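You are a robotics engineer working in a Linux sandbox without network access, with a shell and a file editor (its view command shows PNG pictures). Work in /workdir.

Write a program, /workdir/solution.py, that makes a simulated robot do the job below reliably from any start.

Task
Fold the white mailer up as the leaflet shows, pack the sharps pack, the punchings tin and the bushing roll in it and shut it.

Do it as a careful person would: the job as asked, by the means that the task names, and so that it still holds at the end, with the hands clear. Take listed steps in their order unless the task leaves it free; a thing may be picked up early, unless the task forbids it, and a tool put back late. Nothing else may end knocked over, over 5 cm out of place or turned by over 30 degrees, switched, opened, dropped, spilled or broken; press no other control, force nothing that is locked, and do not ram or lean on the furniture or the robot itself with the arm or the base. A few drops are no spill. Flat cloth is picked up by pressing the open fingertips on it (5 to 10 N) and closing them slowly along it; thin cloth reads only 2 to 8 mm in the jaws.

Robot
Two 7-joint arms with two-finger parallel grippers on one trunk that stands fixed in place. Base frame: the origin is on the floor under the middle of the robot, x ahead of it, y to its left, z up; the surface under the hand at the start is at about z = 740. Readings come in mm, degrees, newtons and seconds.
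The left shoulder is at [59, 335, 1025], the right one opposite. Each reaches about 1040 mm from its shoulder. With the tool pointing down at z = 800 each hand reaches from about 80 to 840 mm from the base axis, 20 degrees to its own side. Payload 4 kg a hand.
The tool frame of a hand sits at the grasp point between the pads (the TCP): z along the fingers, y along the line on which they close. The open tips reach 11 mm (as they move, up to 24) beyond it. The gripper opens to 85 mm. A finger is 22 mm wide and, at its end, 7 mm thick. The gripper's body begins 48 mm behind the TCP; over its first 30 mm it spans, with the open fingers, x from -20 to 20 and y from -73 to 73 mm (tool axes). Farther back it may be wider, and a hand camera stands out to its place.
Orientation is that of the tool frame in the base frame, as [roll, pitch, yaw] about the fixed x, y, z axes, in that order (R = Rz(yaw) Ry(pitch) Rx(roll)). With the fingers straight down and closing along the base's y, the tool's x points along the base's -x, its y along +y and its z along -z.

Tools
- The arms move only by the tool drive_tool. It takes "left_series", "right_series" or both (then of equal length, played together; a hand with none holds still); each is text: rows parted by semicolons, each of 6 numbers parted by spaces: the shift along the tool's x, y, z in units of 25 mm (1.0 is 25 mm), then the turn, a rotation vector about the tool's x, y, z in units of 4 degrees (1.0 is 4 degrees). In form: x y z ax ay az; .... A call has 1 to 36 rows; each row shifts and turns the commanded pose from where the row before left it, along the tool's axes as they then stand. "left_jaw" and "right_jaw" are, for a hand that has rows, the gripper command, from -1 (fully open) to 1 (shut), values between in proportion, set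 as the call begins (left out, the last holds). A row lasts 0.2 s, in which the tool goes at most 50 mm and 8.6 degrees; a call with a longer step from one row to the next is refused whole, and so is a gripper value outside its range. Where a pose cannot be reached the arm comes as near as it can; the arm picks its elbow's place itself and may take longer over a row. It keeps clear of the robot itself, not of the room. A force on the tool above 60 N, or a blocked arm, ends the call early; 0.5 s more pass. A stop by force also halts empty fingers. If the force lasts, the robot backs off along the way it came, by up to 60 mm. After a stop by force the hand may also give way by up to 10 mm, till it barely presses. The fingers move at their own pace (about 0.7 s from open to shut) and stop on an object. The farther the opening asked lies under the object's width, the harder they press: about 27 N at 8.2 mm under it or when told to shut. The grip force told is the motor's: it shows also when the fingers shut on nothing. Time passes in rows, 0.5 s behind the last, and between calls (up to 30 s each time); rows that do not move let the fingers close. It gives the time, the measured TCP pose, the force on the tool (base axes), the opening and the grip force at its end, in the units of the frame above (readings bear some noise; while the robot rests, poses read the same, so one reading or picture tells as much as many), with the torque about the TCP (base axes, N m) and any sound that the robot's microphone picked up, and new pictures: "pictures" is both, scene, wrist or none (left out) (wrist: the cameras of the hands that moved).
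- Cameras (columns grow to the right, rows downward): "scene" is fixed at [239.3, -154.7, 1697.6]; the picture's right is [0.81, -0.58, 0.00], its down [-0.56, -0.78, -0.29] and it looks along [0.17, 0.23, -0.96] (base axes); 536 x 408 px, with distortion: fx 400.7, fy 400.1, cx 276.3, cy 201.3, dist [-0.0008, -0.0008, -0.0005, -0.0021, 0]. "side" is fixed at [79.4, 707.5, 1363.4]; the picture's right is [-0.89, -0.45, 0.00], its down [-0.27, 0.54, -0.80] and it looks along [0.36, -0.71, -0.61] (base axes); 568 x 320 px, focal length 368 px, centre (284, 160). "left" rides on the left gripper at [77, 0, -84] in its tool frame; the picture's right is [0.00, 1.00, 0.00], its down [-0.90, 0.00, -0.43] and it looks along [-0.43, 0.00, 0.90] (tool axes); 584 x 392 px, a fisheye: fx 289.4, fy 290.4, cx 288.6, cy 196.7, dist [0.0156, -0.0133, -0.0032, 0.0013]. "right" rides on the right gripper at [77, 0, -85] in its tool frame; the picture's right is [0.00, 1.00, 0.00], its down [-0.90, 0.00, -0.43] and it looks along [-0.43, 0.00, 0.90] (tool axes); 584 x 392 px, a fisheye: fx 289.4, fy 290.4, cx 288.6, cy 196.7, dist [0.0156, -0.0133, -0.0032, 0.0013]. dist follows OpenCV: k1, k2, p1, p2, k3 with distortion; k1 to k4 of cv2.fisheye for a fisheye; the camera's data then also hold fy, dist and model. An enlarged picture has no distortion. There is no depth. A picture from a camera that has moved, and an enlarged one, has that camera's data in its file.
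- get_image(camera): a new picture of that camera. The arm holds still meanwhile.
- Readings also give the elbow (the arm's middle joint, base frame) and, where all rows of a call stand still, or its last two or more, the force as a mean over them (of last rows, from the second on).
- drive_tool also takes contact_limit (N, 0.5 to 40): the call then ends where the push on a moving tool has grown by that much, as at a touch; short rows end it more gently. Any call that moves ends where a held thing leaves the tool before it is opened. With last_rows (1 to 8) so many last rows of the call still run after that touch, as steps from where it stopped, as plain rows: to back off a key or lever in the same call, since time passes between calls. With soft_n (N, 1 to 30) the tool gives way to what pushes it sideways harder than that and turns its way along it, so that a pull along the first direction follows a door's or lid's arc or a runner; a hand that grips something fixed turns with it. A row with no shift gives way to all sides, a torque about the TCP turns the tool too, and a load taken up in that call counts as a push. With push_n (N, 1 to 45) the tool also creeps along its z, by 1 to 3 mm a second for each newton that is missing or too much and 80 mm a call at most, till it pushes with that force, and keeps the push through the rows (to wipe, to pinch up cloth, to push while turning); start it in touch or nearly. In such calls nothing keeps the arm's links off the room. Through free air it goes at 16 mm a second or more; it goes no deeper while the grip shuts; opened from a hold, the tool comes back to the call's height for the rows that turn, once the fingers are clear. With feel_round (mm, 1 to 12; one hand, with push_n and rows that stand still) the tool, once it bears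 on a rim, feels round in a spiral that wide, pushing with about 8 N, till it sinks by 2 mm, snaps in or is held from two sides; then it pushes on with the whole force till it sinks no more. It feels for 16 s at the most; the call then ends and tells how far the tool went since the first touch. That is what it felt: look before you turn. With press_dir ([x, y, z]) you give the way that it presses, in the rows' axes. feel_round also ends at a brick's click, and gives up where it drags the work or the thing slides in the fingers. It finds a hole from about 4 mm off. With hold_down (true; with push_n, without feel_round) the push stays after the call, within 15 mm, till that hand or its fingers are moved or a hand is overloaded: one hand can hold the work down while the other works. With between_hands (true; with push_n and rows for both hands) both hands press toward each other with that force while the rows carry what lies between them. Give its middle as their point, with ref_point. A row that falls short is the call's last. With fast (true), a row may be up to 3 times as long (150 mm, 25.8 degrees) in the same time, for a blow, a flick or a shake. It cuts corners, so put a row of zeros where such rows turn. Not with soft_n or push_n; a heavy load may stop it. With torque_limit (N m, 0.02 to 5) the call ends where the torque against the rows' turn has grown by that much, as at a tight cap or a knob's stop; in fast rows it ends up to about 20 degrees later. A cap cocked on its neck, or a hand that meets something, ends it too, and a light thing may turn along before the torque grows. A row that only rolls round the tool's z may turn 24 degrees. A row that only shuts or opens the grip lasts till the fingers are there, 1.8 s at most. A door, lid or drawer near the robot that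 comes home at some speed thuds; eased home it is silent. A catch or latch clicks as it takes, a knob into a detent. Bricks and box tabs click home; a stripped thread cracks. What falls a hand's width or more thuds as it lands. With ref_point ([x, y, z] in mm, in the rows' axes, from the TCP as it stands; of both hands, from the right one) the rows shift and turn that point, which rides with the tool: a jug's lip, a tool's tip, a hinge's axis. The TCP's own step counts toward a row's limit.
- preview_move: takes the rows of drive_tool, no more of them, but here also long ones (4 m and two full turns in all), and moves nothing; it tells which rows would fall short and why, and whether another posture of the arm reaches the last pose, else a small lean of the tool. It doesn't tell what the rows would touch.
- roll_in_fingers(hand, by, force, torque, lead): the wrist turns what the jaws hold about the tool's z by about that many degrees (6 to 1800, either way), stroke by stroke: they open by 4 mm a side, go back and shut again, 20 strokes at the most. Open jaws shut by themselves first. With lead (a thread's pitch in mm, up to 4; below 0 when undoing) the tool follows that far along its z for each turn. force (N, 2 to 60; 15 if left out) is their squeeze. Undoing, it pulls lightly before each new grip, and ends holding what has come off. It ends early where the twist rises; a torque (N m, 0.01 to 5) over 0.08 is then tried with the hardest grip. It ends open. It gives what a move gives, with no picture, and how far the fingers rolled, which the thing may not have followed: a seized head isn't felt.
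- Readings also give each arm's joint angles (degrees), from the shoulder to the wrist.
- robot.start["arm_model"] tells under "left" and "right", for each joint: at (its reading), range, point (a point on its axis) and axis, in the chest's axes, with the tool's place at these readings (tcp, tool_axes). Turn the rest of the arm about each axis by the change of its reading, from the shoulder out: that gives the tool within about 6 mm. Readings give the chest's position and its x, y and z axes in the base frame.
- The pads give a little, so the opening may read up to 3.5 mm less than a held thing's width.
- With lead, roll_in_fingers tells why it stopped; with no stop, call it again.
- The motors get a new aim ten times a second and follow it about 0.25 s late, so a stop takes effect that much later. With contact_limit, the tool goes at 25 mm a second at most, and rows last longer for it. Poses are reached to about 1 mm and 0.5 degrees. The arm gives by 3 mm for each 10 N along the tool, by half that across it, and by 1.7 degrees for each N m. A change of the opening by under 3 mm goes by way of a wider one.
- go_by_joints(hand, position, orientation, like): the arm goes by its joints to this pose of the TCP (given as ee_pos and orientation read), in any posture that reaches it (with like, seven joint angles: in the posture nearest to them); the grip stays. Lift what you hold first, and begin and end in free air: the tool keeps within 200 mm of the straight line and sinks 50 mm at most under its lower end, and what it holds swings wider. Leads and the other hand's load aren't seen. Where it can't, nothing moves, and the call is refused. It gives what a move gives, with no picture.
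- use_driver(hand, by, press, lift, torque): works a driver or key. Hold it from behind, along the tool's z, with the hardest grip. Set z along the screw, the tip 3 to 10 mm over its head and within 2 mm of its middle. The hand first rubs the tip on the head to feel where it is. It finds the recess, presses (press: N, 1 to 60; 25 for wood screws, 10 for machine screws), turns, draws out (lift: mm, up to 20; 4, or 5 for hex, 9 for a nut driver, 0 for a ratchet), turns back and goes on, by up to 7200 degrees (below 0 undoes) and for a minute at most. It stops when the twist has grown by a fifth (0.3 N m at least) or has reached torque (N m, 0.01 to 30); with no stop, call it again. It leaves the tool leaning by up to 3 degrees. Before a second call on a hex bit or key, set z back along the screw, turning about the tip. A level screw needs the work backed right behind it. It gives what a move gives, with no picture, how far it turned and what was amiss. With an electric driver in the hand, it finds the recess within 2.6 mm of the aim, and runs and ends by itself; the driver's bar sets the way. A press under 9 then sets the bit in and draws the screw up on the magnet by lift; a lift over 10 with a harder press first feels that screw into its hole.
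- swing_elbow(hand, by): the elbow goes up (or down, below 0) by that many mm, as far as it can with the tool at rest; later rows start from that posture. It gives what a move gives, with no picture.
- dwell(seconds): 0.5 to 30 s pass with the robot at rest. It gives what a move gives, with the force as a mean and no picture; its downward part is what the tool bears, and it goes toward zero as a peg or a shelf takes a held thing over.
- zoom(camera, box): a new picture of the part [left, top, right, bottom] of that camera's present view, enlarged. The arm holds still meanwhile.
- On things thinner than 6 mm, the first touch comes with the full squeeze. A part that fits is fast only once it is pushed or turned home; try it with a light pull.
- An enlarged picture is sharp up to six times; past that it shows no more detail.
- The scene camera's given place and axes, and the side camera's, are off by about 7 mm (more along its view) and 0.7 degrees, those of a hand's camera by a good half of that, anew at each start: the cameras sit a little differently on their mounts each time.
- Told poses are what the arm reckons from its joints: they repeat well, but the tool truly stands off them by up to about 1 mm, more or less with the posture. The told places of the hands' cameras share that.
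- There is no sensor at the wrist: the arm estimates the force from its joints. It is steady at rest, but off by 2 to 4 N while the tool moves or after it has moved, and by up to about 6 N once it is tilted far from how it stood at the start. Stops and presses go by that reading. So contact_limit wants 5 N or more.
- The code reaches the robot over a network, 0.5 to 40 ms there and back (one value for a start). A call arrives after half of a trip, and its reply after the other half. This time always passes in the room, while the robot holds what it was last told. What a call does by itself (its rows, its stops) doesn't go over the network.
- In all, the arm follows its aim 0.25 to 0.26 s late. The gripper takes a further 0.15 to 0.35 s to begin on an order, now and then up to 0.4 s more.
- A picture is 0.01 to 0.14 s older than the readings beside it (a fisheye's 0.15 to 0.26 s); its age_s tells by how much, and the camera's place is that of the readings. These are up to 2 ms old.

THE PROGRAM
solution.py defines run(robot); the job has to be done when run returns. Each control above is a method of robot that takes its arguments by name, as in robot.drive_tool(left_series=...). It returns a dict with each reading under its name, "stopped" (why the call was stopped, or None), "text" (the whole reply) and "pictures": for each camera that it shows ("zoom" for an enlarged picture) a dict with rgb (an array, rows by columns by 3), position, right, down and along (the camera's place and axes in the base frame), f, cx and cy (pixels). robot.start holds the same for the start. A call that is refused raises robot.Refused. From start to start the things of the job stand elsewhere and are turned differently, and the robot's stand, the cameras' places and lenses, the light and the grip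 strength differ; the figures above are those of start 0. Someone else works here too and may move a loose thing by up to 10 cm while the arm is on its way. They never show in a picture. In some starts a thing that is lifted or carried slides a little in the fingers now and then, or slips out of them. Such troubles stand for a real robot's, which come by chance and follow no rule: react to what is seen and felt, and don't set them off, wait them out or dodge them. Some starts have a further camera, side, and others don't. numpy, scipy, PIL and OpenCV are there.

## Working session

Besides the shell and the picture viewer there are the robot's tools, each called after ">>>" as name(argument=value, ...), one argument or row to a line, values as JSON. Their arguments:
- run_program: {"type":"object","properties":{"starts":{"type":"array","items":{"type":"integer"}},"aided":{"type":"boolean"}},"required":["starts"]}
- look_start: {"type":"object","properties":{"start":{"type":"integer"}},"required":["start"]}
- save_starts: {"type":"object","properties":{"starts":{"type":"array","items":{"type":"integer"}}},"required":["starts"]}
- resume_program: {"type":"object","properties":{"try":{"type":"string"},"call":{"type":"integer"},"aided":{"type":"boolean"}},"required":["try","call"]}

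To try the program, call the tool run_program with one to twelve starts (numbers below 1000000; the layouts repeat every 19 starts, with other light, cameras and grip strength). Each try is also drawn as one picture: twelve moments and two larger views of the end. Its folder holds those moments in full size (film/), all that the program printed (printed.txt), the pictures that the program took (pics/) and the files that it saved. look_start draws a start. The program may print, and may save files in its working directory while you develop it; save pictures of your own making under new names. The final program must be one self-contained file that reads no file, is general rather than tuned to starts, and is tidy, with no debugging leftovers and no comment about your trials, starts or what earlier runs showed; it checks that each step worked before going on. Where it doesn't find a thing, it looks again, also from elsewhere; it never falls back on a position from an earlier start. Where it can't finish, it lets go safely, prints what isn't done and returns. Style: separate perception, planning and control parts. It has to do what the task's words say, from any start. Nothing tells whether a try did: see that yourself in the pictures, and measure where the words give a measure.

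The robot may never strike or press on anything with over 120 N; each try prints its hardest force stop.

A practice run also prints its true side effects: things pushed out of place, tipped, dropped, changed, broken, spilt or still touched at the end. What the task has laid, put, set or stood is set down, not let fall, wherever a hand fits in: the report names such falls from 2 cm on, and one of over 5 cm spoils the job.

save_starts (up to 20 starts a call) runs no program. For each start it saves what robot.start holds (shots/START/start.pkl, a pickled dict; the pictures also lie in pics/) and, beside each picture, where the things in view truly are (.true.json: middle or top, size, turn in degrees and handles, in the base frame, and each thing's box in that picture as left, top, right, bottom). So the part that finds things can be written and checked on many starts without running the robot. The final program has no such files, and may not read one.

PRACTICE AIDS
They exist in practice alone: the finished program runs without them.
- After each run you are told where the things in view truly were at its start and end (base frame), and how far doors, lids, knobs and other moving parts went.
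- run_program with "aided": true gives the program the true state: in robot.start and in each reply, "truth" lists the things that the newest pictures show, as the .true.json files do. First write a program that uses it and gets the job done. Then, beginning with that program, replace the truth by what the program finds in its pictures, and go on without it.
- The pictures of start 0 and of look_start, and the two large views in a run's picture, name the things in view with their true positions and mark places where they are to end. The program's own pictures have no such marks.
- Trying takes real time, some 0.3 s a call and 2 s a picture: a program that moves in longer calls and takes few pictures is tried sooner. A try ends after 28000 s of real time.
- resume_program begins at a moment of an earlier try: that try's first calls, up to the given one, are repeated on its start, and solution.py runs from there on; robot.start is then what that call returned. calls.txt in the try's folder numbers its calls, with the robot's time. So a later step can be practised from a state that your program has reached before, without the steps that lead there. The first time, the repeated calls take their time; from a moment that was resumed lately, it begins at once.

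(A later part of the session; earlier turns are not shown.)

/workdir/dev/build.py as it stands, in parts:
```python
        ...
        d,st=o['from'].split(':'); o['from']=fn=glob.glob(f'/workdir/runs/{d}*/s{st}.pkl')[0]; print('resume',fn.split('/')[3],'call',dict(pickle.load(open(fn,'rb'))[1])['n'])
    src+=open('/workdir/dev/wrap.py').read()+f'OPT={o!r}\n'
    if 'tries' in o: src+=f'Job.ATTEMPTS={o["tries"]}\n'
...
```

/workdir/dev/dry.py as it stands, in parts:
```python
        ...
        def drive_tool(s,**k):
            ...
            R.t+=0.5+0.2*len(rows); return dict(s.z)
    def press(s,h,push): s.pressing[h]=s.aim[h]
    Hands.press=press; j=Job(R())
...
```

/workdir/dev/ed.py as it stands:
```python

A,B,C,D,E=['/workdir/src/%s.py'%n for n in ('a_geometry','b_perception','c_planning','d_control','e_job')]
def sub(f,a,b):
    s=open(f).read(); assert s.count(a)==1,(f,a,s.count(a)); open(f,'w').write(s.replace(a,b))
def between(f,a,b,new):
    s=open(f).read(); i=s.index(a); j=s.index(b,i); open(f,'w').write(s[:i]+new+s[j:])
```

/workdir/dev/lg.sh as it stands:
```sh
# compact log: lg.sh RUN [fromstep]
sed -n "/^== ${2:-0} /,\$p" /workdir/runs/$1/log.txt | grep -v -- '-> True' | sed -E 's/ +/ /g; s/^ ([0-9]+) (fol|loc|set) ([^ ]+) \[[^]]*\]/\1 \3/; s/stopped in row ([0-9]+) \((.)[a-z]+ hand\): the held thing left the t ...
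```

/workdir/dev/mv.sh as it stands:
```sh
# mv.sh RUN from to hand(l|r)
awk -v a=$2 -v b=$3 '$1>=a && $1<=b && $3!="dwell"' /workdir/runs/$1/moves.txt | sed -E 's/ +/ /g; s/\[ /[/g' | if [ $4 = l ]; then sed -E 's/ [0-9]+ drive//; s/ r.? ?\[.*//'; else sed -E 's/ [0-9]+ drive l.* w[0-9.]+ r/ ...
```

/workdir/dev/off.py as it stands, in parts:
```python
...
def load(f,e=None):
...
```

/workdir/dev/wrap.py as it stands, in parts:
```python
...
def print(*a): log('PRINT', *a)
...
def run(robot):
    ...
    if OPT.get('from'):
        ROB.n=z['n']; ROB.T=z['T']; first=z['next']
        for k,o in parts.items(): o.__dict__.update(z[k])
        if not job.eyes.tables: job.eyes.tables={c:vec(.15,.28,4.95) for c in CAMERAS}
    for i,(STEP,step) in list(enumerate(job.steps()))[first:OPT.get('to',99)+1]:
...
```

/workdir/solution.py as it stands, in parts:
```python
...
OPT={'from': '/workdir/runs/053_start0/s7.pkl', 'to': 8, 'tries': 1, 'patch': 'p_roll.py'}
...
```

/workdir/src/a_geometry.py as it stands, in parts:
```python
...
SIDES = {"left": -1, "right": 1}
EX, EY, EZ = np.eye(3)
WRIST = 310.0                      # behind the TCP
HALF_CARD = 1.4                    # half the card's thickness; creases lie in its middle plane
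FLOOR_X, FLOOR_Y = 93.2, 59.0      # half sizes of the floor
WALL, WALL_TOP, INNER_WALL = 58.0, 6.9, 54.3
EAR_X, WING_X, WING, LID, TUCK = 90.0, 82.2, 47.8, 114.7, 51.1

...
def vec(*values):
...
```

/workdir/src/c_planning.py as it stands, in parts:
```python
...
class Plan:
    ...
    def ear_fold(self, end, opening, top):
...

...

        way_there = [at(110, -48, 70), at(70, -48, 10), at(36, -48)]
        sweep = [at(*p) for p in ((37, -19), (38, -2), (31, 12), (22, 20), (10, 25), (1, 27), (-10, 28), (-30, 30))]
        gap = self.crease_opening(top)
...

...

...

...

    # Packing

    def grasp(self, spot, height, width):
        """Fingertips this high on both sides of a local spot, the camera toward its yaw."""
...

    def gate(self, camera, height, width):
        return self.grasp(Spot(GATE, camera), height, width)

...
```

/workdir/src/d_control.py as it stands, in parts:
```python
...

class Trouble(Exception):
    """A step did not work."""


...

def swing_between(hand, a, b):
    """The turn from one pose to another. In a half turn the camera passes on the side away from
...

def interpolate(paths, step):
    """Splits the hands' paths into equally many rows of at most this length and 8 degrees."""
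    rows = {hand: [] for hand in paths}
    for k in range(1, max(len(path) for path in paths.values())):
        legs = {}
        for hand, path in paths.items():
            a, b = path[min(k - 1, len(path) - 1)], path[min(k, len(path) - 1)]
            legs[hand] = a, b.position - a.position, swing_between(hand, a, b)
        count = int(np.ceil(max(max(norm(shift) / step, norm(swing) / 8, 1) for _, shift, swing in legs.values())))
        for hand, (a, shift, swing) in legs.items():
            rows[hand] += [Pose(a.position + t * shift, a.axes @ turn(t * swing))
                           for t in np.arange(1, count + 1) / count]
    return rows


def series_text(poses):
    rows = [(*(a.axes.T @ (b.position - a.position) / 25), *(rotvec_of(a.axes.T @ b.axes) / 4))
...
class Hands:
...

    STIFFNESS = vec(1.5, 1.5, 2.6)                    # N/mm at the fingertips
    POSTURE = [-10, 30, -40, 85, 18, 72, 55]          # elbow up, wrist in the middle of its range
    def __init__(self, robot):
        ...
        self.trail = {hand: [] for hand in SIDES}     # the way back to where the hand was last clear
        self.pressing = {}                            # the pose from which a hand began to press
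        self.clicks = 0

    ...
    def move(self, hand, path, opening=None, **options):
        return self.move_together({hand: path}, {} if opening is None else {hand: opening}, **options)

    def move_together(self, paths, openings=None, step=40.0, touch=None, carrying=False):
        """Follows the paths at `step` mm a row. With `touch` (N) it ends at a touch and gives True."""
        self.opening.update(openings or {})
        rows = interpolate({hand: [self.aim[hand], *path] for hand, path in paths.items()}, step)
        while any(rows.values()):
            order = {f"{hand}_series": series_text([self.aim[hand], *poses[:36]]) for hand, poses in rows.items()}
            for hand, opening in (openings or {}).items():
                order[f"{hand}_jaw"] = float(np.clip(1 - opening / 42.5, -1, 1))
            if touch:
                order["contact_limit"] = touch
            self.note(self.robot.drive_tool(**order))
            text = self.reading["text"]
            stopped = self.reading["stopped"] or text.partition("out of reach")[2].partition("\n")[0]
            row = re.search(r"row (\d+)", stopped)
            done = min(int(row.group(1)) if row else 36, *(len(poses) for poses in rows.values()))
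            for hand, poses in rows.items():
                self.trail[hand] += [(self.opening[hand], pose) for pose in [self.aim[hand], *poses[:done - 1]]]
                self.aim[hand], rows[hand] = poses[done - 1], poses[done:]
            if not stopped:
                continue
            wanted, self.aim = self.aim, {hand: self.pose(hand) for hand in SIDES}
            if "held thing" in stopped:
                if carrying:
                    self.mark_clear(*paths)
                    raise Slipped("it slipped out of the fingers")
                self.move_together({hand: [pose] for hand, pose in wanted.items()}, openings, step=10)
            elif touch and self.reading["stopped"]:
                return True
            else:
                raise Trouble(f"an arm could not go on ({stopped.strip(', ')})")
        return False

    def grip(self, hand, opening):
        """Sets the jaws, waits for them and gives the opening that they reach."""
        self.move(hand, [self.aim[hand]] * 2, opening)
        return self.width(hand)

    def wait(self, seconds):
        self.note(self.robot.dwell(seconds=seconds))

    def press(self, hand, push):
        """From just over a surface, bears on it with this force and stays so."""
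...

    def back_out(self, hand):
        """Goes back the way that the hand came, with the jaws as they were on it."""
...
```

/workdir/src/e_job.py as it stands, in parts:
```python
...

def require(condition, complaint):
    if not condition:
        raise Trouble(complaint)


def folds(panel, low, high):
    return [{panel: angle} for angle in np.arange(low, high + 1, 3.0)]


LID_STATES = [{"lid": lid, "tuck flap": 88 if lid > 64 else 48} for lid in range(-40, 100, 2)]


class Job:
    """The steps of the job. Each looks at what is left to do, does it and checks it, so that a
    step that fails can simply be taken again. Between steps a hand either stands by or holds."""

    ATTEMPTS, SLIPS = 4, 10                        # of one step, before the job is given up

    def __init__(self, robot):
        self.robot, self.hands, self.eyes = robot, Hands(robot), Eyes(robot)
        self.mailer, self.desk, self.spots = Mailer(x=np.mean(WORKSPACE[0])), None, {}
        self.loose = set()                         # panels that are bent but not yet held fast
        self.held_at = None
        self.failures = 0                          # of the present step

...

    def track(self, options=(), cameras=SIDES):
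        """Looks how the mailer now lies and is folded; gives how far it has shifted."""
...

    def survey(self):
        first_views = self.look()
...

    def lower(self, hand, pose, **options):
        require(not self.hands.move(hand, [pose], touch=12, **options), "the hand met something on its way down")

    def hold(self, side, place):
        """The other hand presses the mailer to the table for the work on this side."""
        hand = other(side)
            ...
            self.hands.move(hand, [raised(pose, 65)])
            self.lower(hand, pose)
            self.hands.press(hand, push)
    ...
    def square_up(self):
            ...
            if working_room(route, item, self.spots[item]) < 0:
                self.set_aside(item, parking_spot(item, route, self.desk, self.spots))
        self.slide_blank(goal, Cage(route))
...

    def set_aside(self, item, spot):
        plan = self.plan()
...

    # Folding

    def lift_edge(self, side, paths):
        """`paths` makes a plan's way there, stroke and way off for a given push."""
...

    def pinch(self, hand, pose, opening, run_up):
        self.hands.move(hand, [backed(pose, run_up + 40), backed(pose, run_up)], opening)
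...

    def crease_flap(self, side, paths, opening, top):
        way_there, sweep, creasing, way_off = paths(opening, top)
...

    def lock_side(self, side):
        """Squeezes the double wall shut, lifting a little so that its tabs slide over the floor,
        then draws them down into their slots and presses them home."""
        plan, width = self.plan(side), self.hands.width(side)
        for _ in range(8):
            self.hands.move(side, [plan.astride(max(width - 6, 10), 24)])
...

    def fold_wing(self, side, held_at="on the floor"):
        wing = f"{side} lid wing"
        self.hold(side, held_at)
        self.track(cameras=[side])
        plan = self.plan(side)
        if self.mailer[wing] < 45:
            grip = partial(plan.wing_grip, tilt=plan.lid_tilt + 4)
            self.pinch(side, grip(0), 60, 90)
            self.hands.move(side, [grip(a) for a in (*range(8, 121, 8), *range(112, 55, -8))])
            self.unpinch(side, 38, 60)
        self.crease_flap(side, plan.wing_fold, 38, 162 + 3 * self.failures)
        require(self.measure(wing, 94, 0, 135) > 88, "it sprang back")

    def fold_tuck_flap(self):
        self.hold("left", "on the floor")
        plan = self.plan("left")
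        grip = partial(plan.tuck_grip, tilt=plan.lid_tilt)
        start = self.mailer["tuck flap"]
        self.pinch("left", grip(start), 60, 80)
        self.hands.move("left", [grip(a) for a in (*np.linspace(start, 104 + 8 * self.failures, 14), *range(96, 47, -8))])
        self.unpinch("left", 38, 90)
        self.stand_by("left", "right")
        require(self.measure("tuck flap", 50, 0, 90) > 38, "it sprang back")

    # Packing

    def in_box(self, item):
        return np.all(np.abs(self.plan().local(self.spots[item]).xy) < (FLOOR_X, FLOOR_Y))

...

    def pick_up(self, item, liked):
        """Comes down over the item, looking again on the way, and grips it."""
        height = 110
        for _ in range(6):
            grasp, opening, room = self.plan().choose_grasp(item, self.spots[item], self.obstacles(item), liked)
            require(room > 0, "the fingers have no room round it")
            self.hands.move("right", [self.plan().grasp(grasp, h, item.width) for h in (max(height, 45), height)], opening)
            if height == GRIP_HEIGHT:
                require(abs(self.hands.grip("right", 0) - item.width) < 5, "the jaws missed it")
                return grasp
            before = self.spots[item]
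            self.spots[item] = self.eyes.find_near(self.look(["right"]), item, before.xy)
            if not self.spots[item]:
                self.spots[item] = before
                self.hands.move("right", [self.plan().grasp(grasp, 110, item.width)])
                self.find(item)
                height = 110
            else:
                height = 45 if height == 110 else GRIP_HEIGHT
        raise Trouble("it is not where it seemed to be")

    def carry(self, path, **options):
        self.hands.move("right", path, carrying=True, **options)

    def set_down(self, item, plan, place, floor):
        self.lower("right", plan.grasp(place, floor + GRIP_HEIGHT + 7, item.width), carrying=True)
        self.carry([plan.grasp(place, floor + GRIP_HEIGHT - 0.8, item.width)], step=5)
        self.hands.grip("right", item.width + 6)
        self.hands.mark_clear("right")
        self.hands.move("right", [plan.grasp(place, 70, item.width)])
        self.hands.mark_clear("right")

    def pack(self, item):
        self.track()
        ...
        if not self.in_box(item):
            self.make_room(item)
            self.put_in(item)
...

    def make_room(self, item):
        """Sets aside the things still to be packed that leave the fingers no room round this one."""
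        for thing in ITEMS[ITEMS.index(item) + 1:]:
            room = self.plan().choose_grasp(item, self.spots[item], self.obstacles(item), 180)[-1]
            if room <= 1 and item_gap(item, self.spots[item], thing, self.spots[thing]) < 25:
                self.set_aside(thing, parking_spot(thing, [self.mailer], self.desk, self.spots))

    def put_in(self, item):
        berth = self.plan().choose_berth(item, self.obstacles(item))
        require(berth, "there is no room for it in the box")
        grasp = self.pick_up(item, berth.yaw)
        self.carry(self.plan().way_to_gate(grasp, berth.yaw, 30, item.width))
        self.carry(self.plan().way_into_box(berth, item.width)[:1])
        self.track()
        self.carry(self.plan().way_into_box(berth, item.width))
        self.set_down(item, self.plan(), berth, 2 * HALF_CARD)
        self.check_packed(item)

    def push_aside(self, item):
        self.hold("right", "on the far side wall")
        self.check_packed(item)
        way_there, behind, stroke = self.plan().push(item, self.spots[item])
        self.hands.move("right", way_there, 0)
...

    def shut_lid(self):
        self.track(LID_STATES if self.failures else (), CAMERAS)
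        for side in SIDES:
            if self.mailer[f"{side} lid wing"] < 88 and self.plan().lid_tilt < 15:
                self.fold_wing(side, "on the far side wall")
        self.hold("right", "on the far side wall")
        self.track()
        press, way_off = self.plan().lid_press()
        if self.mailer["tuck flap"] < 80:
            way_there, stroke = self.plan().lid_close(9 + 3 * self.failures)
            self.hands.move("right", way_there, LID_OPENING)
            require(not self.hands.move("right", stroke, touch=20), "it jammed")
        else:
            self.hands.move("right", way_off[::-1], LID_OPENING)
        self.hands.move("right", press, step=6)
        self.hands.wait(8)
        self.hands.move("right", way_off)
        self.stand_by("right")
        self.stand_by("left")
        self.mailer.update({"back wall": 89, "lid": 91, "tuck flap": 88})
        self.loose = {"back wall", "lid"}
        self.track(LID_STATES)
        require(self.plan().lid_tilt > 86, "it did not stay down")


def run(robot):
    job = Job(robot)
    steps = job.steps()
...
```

```bash
cd /workdir && cp -r src dev/src_053 && python - <<'E'
exec(open('dev/ed.py').read())
# ---- control
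between(D,'def interpolate(','def series_text','''def interpolate(paths, step):
    """Splits the hands' paths into equally many rows of at most this length and 8 degrees."""
    rows = {hand: [] for hand in paths}
    for k in range(1, max(len(path) for path in paths.values())):
        legs = {}
        for hand, path in paths.items():
            a, b = path[min(k - 1, len(path) - 1)], path[min(k, len(path) - 1)]
            legs[hand] = a, b.position - a.position, swing_between(hand, a, b)
        count = np.ceil(max(max(norm(shift) / step, norm(swing) / 8, 1) for _, shift, swing in legs.values()))
        for hand, (a, shift, swing) in legs.items():
            rows[hand] += [Pose(a.position + t * shift, a.axes @ turn(t * swing))
                           for t in np.arange(1, count + 1) / count]
    return rows


''')
sub(D,'''

class Trouble(Exception):''','''
Press = namedtuple("Press", "start free push")   # the pose and the force reading before it, and its force


class Trouble(Exception):''')
sub(D,"""        self.pressing = {}                            # the pose from which a hand began to press
""","""        self.pressing = {}
""")
between(D,'    def move_together(','    def grip(','''    def move_together(self, paths, openings=None, step=40.0, touch=None, carrying=False):
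        """Follows the paths at `step` mm a row. With `touch` (N) it ends at a touch and gives True."""
        openings = openings or {}
        self.opening.update(openings)
        while any(paths.values()):
            rows = interpolate({hand: [self.aim[hand], *path] for hand, path in paths.items()}, step)
            done, stop = self.drive({hand: poses[:self.ROWS] for hand, poses in rows.items()}, openings, touch)
            paths = {hand: poses[done:] for hand, poses in rows.items()}
            if not stop:
                continue
            wanted, self.aim = self.aim, {hand: self.pose(hand) for hand in SIDES}   # a stop resets both aims
            if "held thing" in stop and carrying:
                self.mark_clear(*paths)
                raise Slipped("it slipped out of the fingers")
            if "held thing" in stop:
                self.move_together({hand: [pose] for hand, pose in wanted.items()}, openings, step=10)
                for hand in set(self.pressing) - set(paths):
                    self.bear(hand, self.pressing[hand].push)
            elif stop == "out of reach":
                short = max(norm(wanted[hand].position - self.aim[hand].position) for hand in paths)
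                require(short < 20 and any(paths.values()), "a pose is out of the arm's reach")
            else:
                require(touch, f"an arm could not go on ({stop})")
                return True
        return False

    def drive(self, rows, openings, touch):
        """One call of the robot. Gives how many of its rows were begun, and why it ended early."""
        order = {f"{hand}_series": series_text([self.aim[hand], *poses]) for hand, poses in rows.items()}
        for hand, opening in openings.items():
            order[f"{hand}_jaw"] = float(np.clip(1 - opening / 42.5, -1, 1))
        if touch:
            order["contact_limit"] = touch
        self.note(self.robot.drive_tool(**order))
        _, fell_short, details = self.reading["text"].partition("out of reach")
        row = re.search(r"row (\\d+)", self.reading["stopped"] or details)
        done = min(int(row.group(1)) if row else self.ROWS, *(len(poses) for poses in rows.values()))
        for hand, poses in rows.items():
            self.trail[hand] += [(self.opening[hand], pose) for pose in [self.aim[hand], *poses[:done - 1]]]
            self.aim[hand] = poses[done - 1]
        return done, self.reading["stopped"] or fell_short

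''')
sub(D,'''    STIFFNESS = vec(''','''    ROWS = 36                                         # in one call
    STIFFNESS = vec(''')
between(D,'    def press(self','    def back_out(','''    def insist(self, hand):
        """Aims lower by as much as the arm has given way upward under its load."""
        given = self.pose(hand).position[2] - self.aim[hand].position[2]
        self.move(hand, [raised(self.aim[hand], -np.clip(given, 0, 10))], step=3)

    def press(self, hand, push):
        """From just over a surface, bears on it with this force and stays so."""
        self.pressing[hand] = Press(self.aim[hand], self.force(hand), push)
        self.move(hand, [raised(self.aim[hand], push[2] / self.STIFFNESS[2] - HOVER)], step=6)
        self.bear(hand, push)

    def bear(self, hand, push):
        """Sets the force of a hand that presses."""
        press = self.pressing[hand] = self.pressing[hand]._replace(push=push)
        for _ in range(3):
            excess = self.force(hand) - press.free + push
            if np.all(np.abs(excess) < (1.5, 1.5, 4)):
                break
            self.move(hand, [shifted(self.aim[hand], np.clip(excess / self.STIFFNESS, -8, 8))], step=6)
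        require(self.force(hand)[2] - press.free[2] > -0.4 * push[2], "the pressing finger found nothing under it")

    def lift_off(self, *hands):
        paths = {hand: [self.pressing.pop(hand).start] for hand in hands if hand in self.pressing}
        self.move_together(paths, step=8)

''')
sub(E,'''def require(condition, complaint):
    if not condition:
        raise Trouble(complaint)


''','')
sub(D,'''def swing_between(''','''def require(condition, complaint):
    if not condition:
        raise Trouble(complaint)


def swing_between(''')
E
grep -n "norm(shift) / step" src/d_control.py
```

```text
38:        count = np.ceil(max(max(norm(shift) / step, norm(swing) / 8, 1) for _, shift, swing in legs.values()))
```

```bash
cd /workdir && python - <<'E'
exec(open('dev/ed.py').read())
sub(D,"""        count = np.ceil(max(max(norm(shift) / step, norm(swing) / 8, 1) for _, shift, swing in legs.values()))
""","""        longest = max(max(norm(shift) / step, norm(swing) / 8) for _, shift, swing in legs.values())
        count = max(np.ceil(longest - 1e-6), 1)
""")
between(D,'    def move_together(','    def drive(','''    def move_together(self, paths, openings=None, step=40.0, touch=None, carrying=False):
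        """Follows the paths at `step` mm a row. A push that grows by `touch` (N) is trouble."""
        openings = openings or {}
        self.opening.update(openings)
        while any(paths.values()):
            rows = interpolate({hand: [self.aim[hand], *path] for hand, path in paths.items()}, step)
            done, stop = self.drive({hand: poses[:self.ROWS] for hand, poses in rows.items()}, openings, touch)
            paths = {hand: poses[done:] for hand, poses in rows.items()}
            if not stop:
                continue
            lost = self.reset_aims(paths)
            if stop == "out of reach":
                short = max(norm(lost.pop(hand).position - self.aim[hand].position) for hand in paths)
                require(short < 20 and any(paths.values()), "a pose is out of the arm's reach")
            elif "held thing" not in stop:
                raise Trouble(f"an arm met something ({stop})")
            elif carrying:
                self.mark_clear(*paths)
                raise Slipped("it slipped out of the fingers")
            self.move_together({hand: [pose] for hand, pose in lost.items()}, openings, step=10)
            for hand in set(self.pressing) - set(paths):
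                self.bear(hand, self.pressing[hand].push)

    def reset_aims(self, moved):
        """After a stop the robot aims where it stands, unless a hand is still felt to press.
        Gives the aims that are lost."""
        lost = {hand: self.aim[hand] for hand in SIDES if hand in moved or not self.bears(hand)}
        self.aim.update({hand: self.pose(hand) for hand in lost})
        return lost

''')
sub(D,"""        for hand, opening in openings.items():
            order[f"{hand}_jaw"] = float(np.clip(1 - opening / 42.5, -1, 1))
""","""        for hand in set(openings) & set(rows):
            order[f"{hand}_jaw"] = float(np.clip(1 - openings[hand] / 42.5, -1, 1))
""")
sub(D,"""        require(self.force(hand)[2] - press.free[2] > -0.4 * push[2], "the pressing finger found nothing under it")
""","""        require(self.bears(hand), "the pressing finger found nothing under it")

    def bears(self, hand):
        press = self.pressing.get(hand)
        return press and self.force(hand)[2] - press.free[2] > -0.4 * press.push[2]
""")
sub(D,"        return self.move_together({hand: path}","        self.move_together({hand: path}")
# ---- job
sub(E,'''    def lower(self, hand, pose, **options):
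        require(not self.hands.move(hand, [pose], touch=12, **options), "the hand met something on its way down")

''','')
sub(D,'''    def grip(self''','''    def lower(self, hand, pose, **options):
        """Goes to a pose gently, ready to stop at anything in the way."""
        self.move(hand, [pose], touch=12, **options)

    def grip(self''')
s=open(E).read().replace('self.lower(','self.hands.lower('); open(E,'w').write(s)
sub(E,'require(not self.hands.move("right", stroke, touch=20), "it jammed")','self.hands.move("right", stroke, touch=20)')
between(E,'def folds(','class Job:','''def folds(panel, low, high):
    return [{panel: angle} for angle in np.arange(low, high + 1, 3.0)]


def side_folds(side):
    """The ways in which a side may come to rest: locked, lifted, or rolled and sprung out."""
    strips = [f"{side} {strip}" for strip in ("outer wall", "wall top", "inner wall")]
    rests = [(90, 88, 91)] + [(outer, 0, 0) for outer in range(0, 55, 3)]
    rests += [(outer, 55, inner) for outer in range(38, 66, 3) for inner in (0, 25, 37, 49, 58)]
    return [dict(zip(strips, angles)) for angles in rests]


BACK_FOLDS = [{"back wall": back, "lid": lid} for back in range(65, 100, 6) for lid in range(-50, -10, 3)]
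BACK_FOLDS += [{"back wall": back, "lid": 0} for back in range(0, 65, 3)]
LID_FOLDS = [{"lid": lid, "tuck flap": 88 if lid > 64 else 48} for lid in range(-40, 100, 2)]


''')
sub(E,"""        self.held_at = None
""","""        self.options = ()                          # the folds in which the last moves may have ended
        self.held_at = None
""")
between(E,'    def track(self','    def survey(','''    def track(self, cameras=SIDES):
        """Looks how the mailer now lies and is folded; gives how far it has shifted."""
        before, views = self.mailer.origin, self.look(cameras)
        fit = self.eyes.follow(views, self.mailer, sorted(self.loose), self.options)
        if not fit.sound:
            views = self.look()
            found = self.eyes.locate(views, self.mailer, 60).mailer
            fit = self.eyes.follow(views, found, sorted(self.loose), self.options)
            require(fit.sound, "the mailer does not look as it should")
        self.mailer, self.options = fit.mailer, ()
        return norm(self.mailer.origin - before)

    def expect(self, angles, options):
        """Notes the folds that the next moves should leave, and the others that they might."""
        self.mailer, self.options = self.mailer.but(angles), options
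        self.loose.update(angles)

    def check_fold(self, panel, least, complaint="it sprang back", cameras=SIDES):
        self.track(cameras)
        require(self.mailer[panel] > least, complaint)

''')
between(E,'    def lift_edge(','    def pinch(','''    def lift_edge(self, side, paths, panel, rest):
        """Lifts a flat panel, which should then rest at this angle. `paths` makes a plan's way
        there, stroke and way off."""
        self.hands.move(side, paths(self.plan(side))[0][:1], 0)
        self.track([side])
        way_there, stroke, way_off = paths(self.plan(side))
        self.expect({panel: rest}, folds(panel, 0, rest + 33))
        self.hands.move(side, way_there)
        self.hands.move(side, stroke, step=6)
        self.hands.move(side, way_off, step=12)
        self.hands.mark_clear(side)

    def fold_front_wall(self):
        wall = "front wall"
        self.hold("right", "behind the front wall")
        if self.mailer[wall] <= 18:
            self.lift_edge("right", partial(Plan.front_lift, push=12 + self.failures), wall, 30)
            self.check_fold(wall, 18, "its edge slipped off the finger")
        way_in, way_out = self.plan().front_overfold(155 + 2 * self.failures)
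        self.expect({wall: 88, "left front ear": -18, "right front ear": -18}, folds(wall, 0, 120))
        self.hands.move("right", way_in[:1], 0)
        self.hands.move("right", way_in[1:], step=15)
        self.hands.wait(8)
        self.hands.move("right", way_out)
        self.stand_by("right")
        self.check_fold(wall, UPRIGHT)

    def fold_back_wall(self):
        wall, wing = "back wall", "right lid wing"
        if self.failures:
            self.track()
        if self.mailer[wall] < 15 and self.mailer[wing] <= 25:
            self.hold("right", "on the lid")
            self.hands.move("right", [raised(self.plan().wing_lift(0)[0][0], 40)])
            self.lift_edge("right", partial(Plan.wing_lift, push=10.5 + self.failures), wing, 36)
            self.hands.move("right", [raised(self.hands.aim["right"], 50)])
            self.check_fold(wing, 25, "the lid's wing slipped off the finger")
        self.hold("right", "out of the back wall's way")
        way_in, way_out = self.plan().back_overfold(158 + 2 * self.failures)
        self.pinch("right", way_in[0], 32, 41)
        self.expect({wall: 87, "lid": -33, wing: 12, "left back ear": -24, "right back ear": -24}, BACK_FOLDS)
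        self.hands.move("right", way_in)
        self.hands.wait(2)
        self.hands.insist("right")
        self.hands.wait(7)
        self.hands.move("right", way_out)
        self.unpinch("right", 32, 56)
        self.stand_by("right")
        self.check_fold(wall, UPRIGHT, cameras=["right", "scene"])

''')
sub(E,'''def folds(panel''','''UPRIGHT = 82.0                     # on a wall that leans out more, the ears stick up into the side's fold


def folds(panel''')
s=open(E).read().replace('-\n\n\nUPRIGHT','-\n\nUPRIGHT'); open(E,'w').write(s)
between(E,'    def crease_flap(','    def lock_side(','''    def crease_flap(self, side, flap, paths, opening, top):
        way_there, sweep, creasing, way_off = paths(opening, top)
        self.expect({flap: 92}, folds(flap, -45, 135))
        self.hands.move(side, way_there, opening)
        self.hands.move(side, sweep + [creasing], step=12)
        self.hands.grip(side, Plan.crease_opening(top))
        self.hands.wait(4 + 2 * self.failures)
        self.hands.grip(side, opening)
        self.hands.move(side, way_off, step=15)
        self.stand_by(side)

    def fold_ear(self, side, end):
        ear = f"{side} {end} ear"
        self.hold(side, "on the floor")
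        self.track([side])
        self.crease_flap(side, ear, partial(self.plan(side).ear_fold, end), 34, 157 + 4 * self.failures)
        self.check_fold(ear, 80)

    def fold_side(self, side):
        outer, options = f"{side} outer wall", side_folds(side)
        self.hold(side, "on the floor")
        if self.mailer[outer] <= 10:
            self.lift_edge(side, partial(Plan.shoulder_lift, push=6 + self.failures), outer, 17)
            self.check_fold(outer, 10, "its edge slipped off the finger")
        self.hands.bear(other(side), -28 * EZ)
        plan = self.plan(side)
        self.expect(options[0], options)
        self.loose -= {*options[0], f"{side} front ear", f"{side} back ear"}
        if plan.mailer[outer] <= 80:
            self.hands.clicks = 0
            self.roll_side(plan)
        else:
            self.hands.move(side, [plan.astride(10, height) for height in (80, 24)], 23)
        self.lock_side(plan)
        self.check_fold(outer, 80, "it sprang open")
        require(self.hands.clicks, "its tabs did not click home")

    def roll_side(self, plan):
        side = plan.side
        if plan.mailer[f"{side} wall top"] < 20:
            way_there, arc, way_back = plan.side_raise()
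            roll = plan.side_roll(52)
            self.hands.move(side, way_there, 0)
            self.hands.move(side, arc, step=15)
            self.hands.move(side, way_back + roll[:1])
        else:
            roll = plan.side_regrip(52)
            self.hands.move(side, roll[:1])
        self.hands.grip(side, 52)
        self.hands.move(side, roll[1:], step=15)
        for opening, pose in plan.side_close():
            self.hands.grip(side, opening)
            self.hands.move(side, [pose])

''')
sub(E,"def lock_side(self, side):","def lock_side(self, plan):")
sub(E,"        plan, width = self.plan(side), self.hands.width(side)\n","        side, width = plan.side, self.hands.width(plan.side)\n")
between(E,'    def fold_wing(','    # Packing','''    def fold_wing(self, side, held_at="on the floor"):
        wing = f"{side} lid wing"
        self.hold(side, held_at)
        self.track([side])
        plan = self.plan(side)
        if self.mailer[wing] < 45:
            grip = partial(plan.wing_grip, tilt=plan.lid_tilt + 4)
            self.pinch(side, grip(0), 60, 90)
            self.expect({wing: 60}, folds(wing, 0, 90))
            self.hands.move(side, [grip(a) for a in (*range(8, 121, 8), *range(112, 55, -8))])
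            self.unpinch(side, 38, 60)
        self.crease_flap(side, wing, plan.wing_fold, 38, 162 + 3 * self.failures)
        self.check_fold(wing, 88)

    def fold_tuck_flap(self):
        flap = "tuck flap"
        self.hold("left", "on the floor")
        plan = self.plan("left")
        angles = *np.linspace(self.mailer[flap], 104 + 8 * self.failures, 14), *range(96, 47, -8)
        path = [plan.tuck_grip(angle, plan.lid_tilt) for angle in angles]
        self.pinch("left", path[0], 60, 80)
        self.expect({flap: 50}, folds(flap, 0, 90))
        self.hands.move("left", path)
        self.unpinch("left", 38, 90)
        self.stand_by("left", "right")
        self.check_fold(flap, 38)

''')
between(E,'    def shut_lid(','def run(','''    def shut_lid(self):
        self.track(CAMERAS)
        for side in SIDES:
            if self.mailer[f"{side} lid wing"] < 88 and self.plan().lid_tilt < 15:
                self.fold_wing(side, "on the far side wall")
        self.hold("right", "on the far side wall")
        self.track()
        plan = self.plan()
        press, way_off = plan.lid_press()
        self.expect({"back wall": 89, "lid": 91, "tuck flap": 88}, LID_FOLDS)
        self.loose = {"back wall", "lid"}
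        if plan.mailer["tuck flap"] < 80:
            way_there, stroke = plan.lid_close(9 + 3 * self.failures)
            self.hands.move("right", way_there, LID_OPENING)
            self.hands.move("right", stroke, touch=20)
        else:
            self.hands.move("right", way_off[::-1], LID_OPENING)
        self.hands.move("right", press, step=6)
        self.hands.wait(8)
        self.hands.move("right", way_off)
        self.stand_by("right")
        self.stand_by("left")
        self.track()
        require(self.plan().lid_tilt > 86, "it did not stay down")


''')
E
grep -n "measure\|LID_STATES" src/*.py
```

```text
(no output)
```

```bash
cd /workdir && python - <<'E'
exec(open('dev/ed.py').read())
between(C,'    def grasp(self','    def gate(','''    def grasp(self, spot, height, width, tilt=(0, 0, 0)):
        """Fingertips this high on both sides of a local spot, the camera toward its yaw."""
        axes = tool(spot.yaw) @ turn(tilt)
        lowest = np.abs(axes[2, :2]) @ (FINGER_X, width / 2 + FINGER_Y)
        return self.pose((*spot.xy, height + lowest), axes, vec(0, 0, tip_depth(width)))

    def tilt_to_reach(self, spot):
        """The turn, in the tool's frame, that keeps the wrist within reach over a far local spot."""
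        homeward = self.mailer.to_local(shoulder(self.side))[:2] - spot.xy
        lean = 15 * ramp(norm(homeward), 715, 800)
        return lean * heading(azimuth_of(homeward) + 90) @ tool(spot.yaw)

''')
between(E,'    def set_aside(','    # Folding','''    def set_aside(self, item, route):
        """Puts an item down in easy reach, clear of the others and of the mailer on this route."""
        spot = parking_spot(item, route, self.desk, self.spots)
        plan = self.plan()
        place = plan.local(spot)
        tilt = plan.tilt_to_reach(self.pick_up(item, place.yaw))
        over_place = partial(plan.grasp, place, width=item.width, tilt=tilt)
        self.carry([raised(self.hands.aim["right"], 26), over_place(30)])
        self.set_down(item, over_place, 0)
        self.spots[item] = spot

''')
sub(E,"self.set_aside(item, parking_spot(item, route, self.desk, self.spots))","self.set_aside(item, route)")
between(E,'    def pick_up(','    def pack(','''    def pick_up(self, item, liked):
        """Comes down over the item, looking again on the way, and grips it."""
        plan, height = self.plan(), 110
        for _ in range(8):
            grasp, opening, room = plan.choose_grasp(item, self.spots[item], self.obstacles(item), liked)
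            require(room > 0, "the fingers have no room round it")
            over_item = partial(plan.grasp, grasp, width=item.width, tilt=plan.tilt_to_reach(grasp))
            self.hands.move("right", [over_item(max(height, 45)), over_item(height)], opening)
            if height == GRIP_HEIGHT:
                require(abs(self.hands.grip("right", 0) - item.width) < 5, "the jaws missed it")
                return grasp
            spot = self.eyes.find_near(self.look(["right"]), item, self.spots[item].xy)
            if spot:
                self.spots[item], height = spot, 45 if height > 45 else GRIP_HEIGHT
            else:
                height = 110
                self.hands.move("right", [over_item(height)])
                self.find(item)
        raise Trouble("it is not where it seemed to be")

    def carry(self, path, **options):
        self.hands.move("right", path, carrying=True, **options)

    def set_down(self, item, over_place, floor):
        """`over_place` gives the hand's pose for a height of the fingertips."""
        self.hands.lower("right", over_place(floor + GRIP_HEIGHT + 7), carrying=True)
        self.carry([over_place(floor + GRIP_HEIGHT - 0.8)], step=5)
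        self.hands.grip("right", item.width + 6)
        self.hands.mark_clear("right")
        self.hands.move("right", [over_place(70)])
        self.hands.mark_clear("right")

''')
between(E,'    def make_room(','    def put_in(','''    def make_ready(self, item):
        """Sets aside the things still to be packed that leave the fingers no room round this one,
        and fetches it nearer if only a leaning hand reaches it."""
        plan = self.plan()
        for thing in ITEMS[ITEMS.index(item) + 1:]:
            room = plan.choose_grasp(item, self.spots[item], self.obstacles(item), 180)[-1]
            if room <= 1 and item_gap(item, self.spots[item], thing, self.spots[thing]) < 25:
                self.set_aside(thing, [self.mailer])
        if norm(plan.tilt_to_reach(plan.local(self.spots[item]))) > 3:
            self.set_aside(item, [self.mailer])

''')
sub(E,"self.make_room(item)","self.make_ready(item)")
E
sed -n '/def put_in/,/def push_aside/p' src/e_job.py
```

```text
    def put_in(self, item):
        berth = self.plan().choose_berth(item, self.obstacles(item))
        require(berth, "there is no room for it in the box")
        grasp = self.pick_up(item, berth.yaw)
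        self.carry(self.plan().way_to_gate(grasp, berth.yaw, 30, item.width))
        self.carry(self.plan().way_into_box(berth, item.width)[:1])
        self.track()
        self.carry(self.plan().way_into_box(berth, item.width))
        self.set_down(item, self.plan(), berth, 2 * HALF_CARD)
        self.check_packed(item)

    def push_aside(self, item):
```

```bash
cd /workdir && python - <<'E'
exec(open('dev/ed.py').read())
between(E,'    def set_aside(','    # Folding','''    def set_aside(self, item, route):
        self.park(item, self.pick_up(item, -self.mailer["yaw"]), route)

    def park(self, item, grasp, route):
        """Puts the held item down in easy reach, clear of the others and of the mailer's route."""
        plan, spot = self.plan(), parking_spot(item, route, self.desk, self.spots)
        over_place = partial(plan.grasp, plan.local(spot), width=item.width, tilt=plan.tilt_to_reach(grasp))
        self.carry([raised(self.hands.aim["right"], 26), over_place(30)])
        self.set_down(item, over_place, 0)
        self.spots[item] = spot

''')
between(E,'    def make_ready(','    def push_aside(','''    def make_room(self, item):
        """Sets aside the things still to be packed that leave the fingers no room round this one."""
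        for thing in ITEMS[ITEMS.index(item) + 1:]:
            room = self.plan().choose_grasp(item, self.spots[item], self.obstacles(item), 180)[-1]
            if room <= 1 and item_gap(item, self.spots[item], thing, self.spots[thing]) < 25:
                self.set_aside(thing, [self.mailer])

    def put_in(self, item):
        berth = self.plan().choose_berth(item, self.obstacles(item))
        require(berth, "there is no room for it in the box")
        grasp = self.pick_up(item, berth.yaw)
        if norm(self.plan().tilt_to_reach(grasp)) > 3:    # a leaning hand does not fit into the box
            self.park(item, grasp, [self.mailer])
            grasp = self.pick_up(item, berth.yaw)
        self.carry(self.plan().way_to_gate(grasp, berth.yaw, 30, item.width))
        self.carry(self.plan().way_into_box(berth, item.width)[:1])
        self.track()
        self.carry(self.plan().way_into_box(berth, item.width))
        self.set_down(item, partial(self.plan().grasp, berth, width=item.width), 2 * HALF_CARD)
        self.check_packed(item)

''')
sub(E,"self.make_ready(item)","self.make_room(item)")
sub('/workdir/dev/wrap.py',"first=z['next']","first=OPT.get('first',z['next'])")
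sub('/workdir/dev/dry.py',"s.pressing[h]=s.aim[h]","s.pressing[h]=Press(s.aim[h],0,push)\n    Hands.bear=lambda *a:0")
E
head -5 dev/off.py; python dev/dry.py 0 1 9 2>&1 | grep -v '^{' ; cat > dev/t11.py <<'E'
exec(open('/workdir/dev/off.py').read())
m=Mailer(x=420,y=170,yaw=-90); p=Plan(m,'right')
for xy in ((718,-29),(760,-60),(800,-100),(820,-60)):
  for yaw in (0,60,120):
    g=p.local(Spot(vec(*xy),yaw)); t=p.tilt_to_reach(g); P=p.grasp(g,110,38,t)
    print(xy,yaw,t.round(1),round(norm(backed(P,WRIST).position-shoulder('right'))),round(p.grasp(g,4,38,t).position[2]))
E
python dev/t11.py;  python dev/build.py from=053_start0:3 first=3 to=9
```

```text
import glob,pickle,sys,time
exec('\n'.join(open(f).read() for f in sorted(glob.glob('/workdir/src/*.py'))))
np.set_printoptions(precision=1,suppress=True,linewidth=200)
SH = {'x':'x','y':'y','yaw':'yaw','front wall':'F','back wall':'B','lid':'lid','tuck flap':'tuck','left front ear':'LFe','left back ear':'LBe','right front ear':'RFe','right back ear':'RBe',
 'left outer wall':'Lo','left wall top':'Lt','left inner wall':'Li','right outer wall':'Ro','right wall top':'Rt','right inner wall':'Ri','left lid wing':'Lw','right lid wing':'Rw'}
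0 lay the blank square 254 655
0 fold up the back wall 277 678
0 fold in the right back ear 252 491
0 roll and lock the left side 267 462
0 t 543.0999999999993 pics 146
1 fold up the back wall 291 692
1 fold in the right back ear 267 508
1 fold in the left front ear 255 498
1 roll and lock the left side 283 475
1 pack the sharps pack 334 714
1 shut the lid 334 701
1 t 556.9999999999992 pics 148
9 lay the blank square 270 689
9 fold up the back wall 277 678
9 fold in the right back ear 252 491
9 roll and lock the left side 267 462
9 t 582.599999999999 pics 150
(718, -29) 0 [0.9 1.9 0. ] 732 767
(718, -29) 60 [-1.2  1.7  0. ] 732 768
(718, -29) 120 [-2.  -0.2  0. ] 732 768
(760, -60) 0 [2.4 6.2 0. ] 731 769
(760, -60) 60 [-4.2  5.2  0. ] 731 769
(760, -60) 120 [-6.6 -1.   0. ] 732 770
(800, -100) 0 [ 3.3 10.5  0. ] 731 770
(800, -100) 60 [-7.4  8.1  0. ] 731 771
(800, -100) 120 [-10.7  -2.4   0. ] 731 772
(820, -60) 0 [ 5.1 14.1  0. ] 739 771
(820, -60) 60 [-9.7 11.5  0. ] 739 772
(820, -60) 120 [-14.8  -2.6   0. ] 739 773
resume 053_start0 call 111
```

```bash
cd /workdir && python - <<'E'
exec(open('dev/ed.py').read())
between(C,'    def way_to_standby(','    def viewpoints(','''    def way_to_standby(self, pose):
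        """First up, from over the box forward past the lid's wings, then out to the hand's own
        side. A wrist that leans to the front is first set upright, or it would meet its shoulder."""
        tip = pose.position + pose.axes @ TIP
        x, y, z = (tip - self.mailer.origin) @ self.axes
        forward = GATE[1] - y if abs(x) < WING_X and GATE[1] < y < FLOOR_Y else 0
        out, up = max(140 - x, 0), max(90 - z, 0)
        front_lean = max(90 - acos(pose.axes[:, 2] @ self.axes[:, 1]), 0)
        axes = turn(-front_lean * self.mailer.axes[:, 0]) @ pose.axes
        upright = Pose(tip - axes @ TIP, axes)
        aside = [shifted(upright, self.axes @ (across, forward, up)) for across in (0, out)]
        return [raised(pose, up), *aside, self.standby()]

''')
E
python dev/dry.py 3 4 14 2>&1 | grep -v '^{' ;  python dev/build.py from=053_start0:3 first=3 to=9
```

```text
3 lay the blank square 247 626
3 fold up the back wall 276 647
3 fold in the right back ear 276 469
3 fold in the right front ear 300 436
3 roll and lock the left side 250 431
3 fold the tuck flap 299 652
3 pack the sharps pack 293 602
3 pack the punchings tin 293 608
3 shut the lid 293 658
3 t 542.0999999999993 pics 146
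4 lay the blank square 260 661
4 fold up the back wall 273 650
4 fold in the right back ear 273 469
4 roll and lock the left side 249 434
4 pack the sharps pack 295 606
4 pack the punchings tin 295 612
4 shut the lid 295 661
4 t 561.7999999999993 pics 148
14 fold up the back wall 269 640
14 fold in the right back ear 269 459
14 fold in the right front ear 292 429
14 roll and lock the left side 240 423
14 fold the tuck flap 290 643
14 pack the sharps pack 285 596
14 pack the punchings tin 285 603
14 shut the lid 285 650
14 t 543.6999999999992 pics 146
resume 053_start0 call 111
```

>>> resume_program(
  try="053_start0",
  call=111,
  aided=true,
)

```text
start 0: the program ran to its end; ended at 212 s after 14 calls; force stops 0; side effects: spares mailer is still touched; picture: runs/055_start0/film.png
truly, at the start (base frame, mm): white mailer middle [350.0, 154.0, 741.0], turned -103.0 degrees; sharps pack middle [571.0, -112.0, 748.0], turned -138.0 degrees; white mailer inside top [354.0, 153.0, 743.0], turned -103.0 degrees; punchings tin middle [428.0, -92.0, 749.0], turned -154.0 degrees; bushing roll middle [351.0, -126.0, 748.0], turned -115.0 degrees; white mailer left lid wing middle [544.0, 215.0, 741.0], turned to 0.0 degrees (shut 90.0, open 0.0); white mailer left back ear middle [460.0, 248.0, 741.0], turned to 0.0 degrees (shut 90.0, open 0.0); care kit case middle [467.0, -295.0, 754.0], turned -90.0 degrees; white mailer lid middle [520.0, 115.0, 741.0], turned to -0.0 degrees (shut 90.0, open 0.0); white mailer back wall middle [436.0, 134.0, 741.0], turned to -0.0 degrees (shut 90.0, open 0.0); white mailer left outer wall middle [377.0, 273.0, 741.0], turned to -0.0 degrees (shut 90.0, open 0.0); white mailer tuck flap middle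 [601.0, 97.0, 741.0], turned to -0.0 degrees (shut 90.0, open 0.0); white mailer left wall top middle [384.0, 305.0, 741.0], turned to 0.0 degrees (shut 90.0, open 0.0); white mailer left inner wall middle [391.0, 336.0, 741.0], turned to 0.0 degrees (shut 90.0, open 0.0); white mailer right lid wing middle [498.0, 14.0, 741.0], turned to 0.0 degrees (shut 90.0, open 0.0); white mailer right back ear middle [409.0, 21.0, 741.0], turned to 0.0 degrees (shut 90.0, open 0.0)
truly, at the end (base frame, mm): white mailer middle [398.0, 175.0, 741.0], turned -91.0 degrees; sharps pack middle [571.0, -112.0, 748.0], turned -138.0 degrees; white mailer inside top [402.0, 175.0, 743.0], turned -91.0 degrees; punchings tin middle [428.0, -92.0, 749.0], turned -154.0 degrees; bushing roll middle [351.0, -126.0, 748.0], turned -115.0 degrees; white mailer front wall middle [338.0, 176.0, 770.0], turned to 86.7 degrees (shut 90.0, open 0.0); white mailer back wall middle [458.0, 174.0, 771.0], turned to 88.9 degrees (shut 90.0, open 0.0); white mailer left front ear middle [335.0, 292.0, 769.0], turned to -12.3 degrees (shut 90.0, open 0.0); white mailer left outer wall middle [401.0, 297.0, 742.0], turned to 0.1 degrees (shut 90.0, open 0.0); white mailer right front ear middle [330.0, 61.0, 769.0], turned to -12.3 degrees (shut 90.0, open 0.0); white mailer right inner wall middle [395.0, -12.0, 742.0], turned to -0.0 degrees (shut 90.0, open 0.0); white mailer right outer wall middle [396.0, 52.0, 742.0], turned to 0.1 degrees (shut 90.0, open 0.0); white mailer right wall top middle [395.0, 20.0, 742.0], turned to -0.0 degrees (shut 90.0, open 0.0); white mailer lid middle [490.0, 173.0, 847.0], turned to -32.5 degrees (shut 90.0, open 0.0); white mailer left back ear middle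 [477.0, 283.0, 769.0], turned to -39.7 degrees (shut 90.0, open 0.0); white mailer left wall top middle [402.0, 330.0, 742.0], turned to 0.2 degrees (shut 90.0, open 0.0)
truly, parts that move: white mailer left lid wing turns from 90 (shut) to 0 (open) degrees: 0 at the start, 0 to 0.3 on the way, 0.3 at the end; white mailer left back ear turns from 90 (shut) to 0 (open) degrees: 0 at the start, -39.7 to 0.1 on the way, -39.7 at the end; white mailer lid turns from 90 (shut) to 0 (open) degrees: -0 at the start, -66 to -0 on the way, -32.5 at the end; white mailer back wall turns from 90 (shut) to 0 (open) degrees: -0 at the start, -0 to 158.9 on the way, 88.9 at the end; white mailer left outer wall turns from 90 (shut) to 0 (open) degrees: -0 at the start, -0 to 0.1 on the way, 0.1 at the end; white mailer tuck flap turns from 90 (shut) to 0 (open) degrees: -0 at the start, -0 to 0.3 on the way, 0.3 at the end; white mailer left wall top turns from 90 (shut) to 0 (open) degrees: 0 at the start, 0 to 0.2 on the way, 0.2 at the end; white mailer left inner wall turns from 90 (shut) to 0 (open) degrees: 0 at the start, 0 to 0 on the way, -0 at the end
crash
```

```bash
cd /workdir; d=$(ls runs | tail -1); echo $d; sh dev/lg.sh $d 3; sh dev/mv.sh $d 111 124 r
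```

```text
055_start0
== 3 fold up the back wall
125 0.92/381 e [1.7 -0.4 -0.1] F=86(87) B=89(89) lid=-31(-32) LFe=-13(-12) LBe=-25(-40) RFe=-12(-12) RBe=-40 Rw=12
== 4 fold in the right back ear
Traceback (most recent call last):
 File "solution.py", line 1885, in run
 try: ok=job.attempt(STEP,step)
 ~~~~~~~~~~~^^^^^^^^^^^
 File "solution.py", line 1355, in attempt
 step()
 ~~~~^^
 File "solution.py", line 1586, in fold_ear
 self.hold(side, "on the floor")
 ~~~~~~~~~^^^^^^^^^^^^^^^^^^^^^^
 File "solution.py", line 1458, in hold
 self.stand_by(*self.hands.pressing)
 ~~~~~~~~~~~~~^^^^^^^^^^^^^^^^^^^^^^
 File "solution.py", line 1448, in stand_by
 self.hands.lift_off(*hands)
 ~~~~~~~~~~~~~~~~~~~^^^^^^^^
 File "solution.py", line 1288, in lift_off
 paths = {hand: [self.pressing.pop(hand).start] for hand in hands if hand in self.pressing}
 ^^^^^^^^^^^^^^^^^^^^^^^^^^^^^
AttributeError: 'Pose' object has no attribute 'start'

112 r* [142.9 97.5 117.2] F[1.2 -0.7 -1.5] w31.9
113 r* [103.6 99.5 106.8] F[1. 0. -1.4] w31.9
114 r* [104.3 100.4 106.7] F[1.9 1. -1.3] w3.2
115 r* [104.5 4.8 89.9] F[1.4 1. 18.6] w3.6
117 r* [104.5 1.3 80.1] F[2.4 -0.8 11.9] w3.2
119 r* [104.7 88.1 108.1] F[1.8 -1. -2.8] w2.9
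120 r* [104.1 88.2 108.2] F[1.6 -0.4 -1.2] w31.9
121 r* [158.7 93. 115.9] F[-1. -0.3 -0.9] w31.9
122 r* [189.6 -26.5 110.9] F[0.6 -1.2 -1.2] w31.9
```

```bash
cd /workdir && python - <<'E'
exec(open('dev/ed.py').read())
sub(C,"""        way_there = [at(110, -48, 70), at(70, -48, 10), at(36, -48)]
""","""        behind = min(EAR * sin(self.mailer[f"{self.side} {end} ear"]) - 22, -48)
        way_there = [at(110, behind, 70), at(70, behind, 10), at(36, behind)]
""")
sub(A,"EAR_X, WING_X, WING, LID, TUCK = 90.0, 82.2, 47.8, 114.7, 51.1","EAR, WING, LID, TUCK = 54.0, 47.8, 114.7, 51.1\nEAR_X, WING_X = 90.0, 82.2         # their creases")
sub(E,"back_overfold(158 + 2 * self.failures)","back_overfold(157 + self.failures)")
sub(E,'"left back ear": -24, "right back ear": -24}','"left back ear": -30, "right back ear": -30}')
sub(E,'''        self.hold(side, "on the floor")
        self.track([side])
        self.crease_flap(side, ear''','''        self.hold(side, "on the floor")
        self.expect({}, folds(ear, -57, 0))
        self.track([side])
        self.crease_flap(side, ear''')
sub('/workdir/dev/wrap.py',"        if not job.eyes.tables","        job.hands.pressing={h:Press(p,job.hands.force(h)-33*EZ,-36*EZ) if isinstance(p,Pose) else p for h,p in job.hands.pressing.items()}\n        if not job.eyes.tables")
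E
sed -n '/def ear_fold/,/def lid_frame/p' src/c_planning.py | tail -9;  python dev/build.py from=053_start0:3 first=3 to=9
```

```text
            return self.pose(point, axes, vec(FINGER_X, 0, tip_depth(width)))

        behind = min(EAR * sin(self.mailer[f"{self.side} {end} ear"]) - 22, -48)
        way_there = [at(110, behind, 70), at(70, behind, 10), at(36, behind)]
        sweep = [at(*p) for p in ((37, -19), (38, -2), (31, 12), (22, 20), (10, 25), (1, 27), (-10, 28), (-30, 30))]
        gap = self.crease_opening(top)
        return way_there, sweep, at(-30, gap - HALF_CARD, 0, gap), [at(-28, 32), at(25, 33), at(80, 30, 60)]

    def lid_frame(self, tilt):
resume 053_start0 call 111
```

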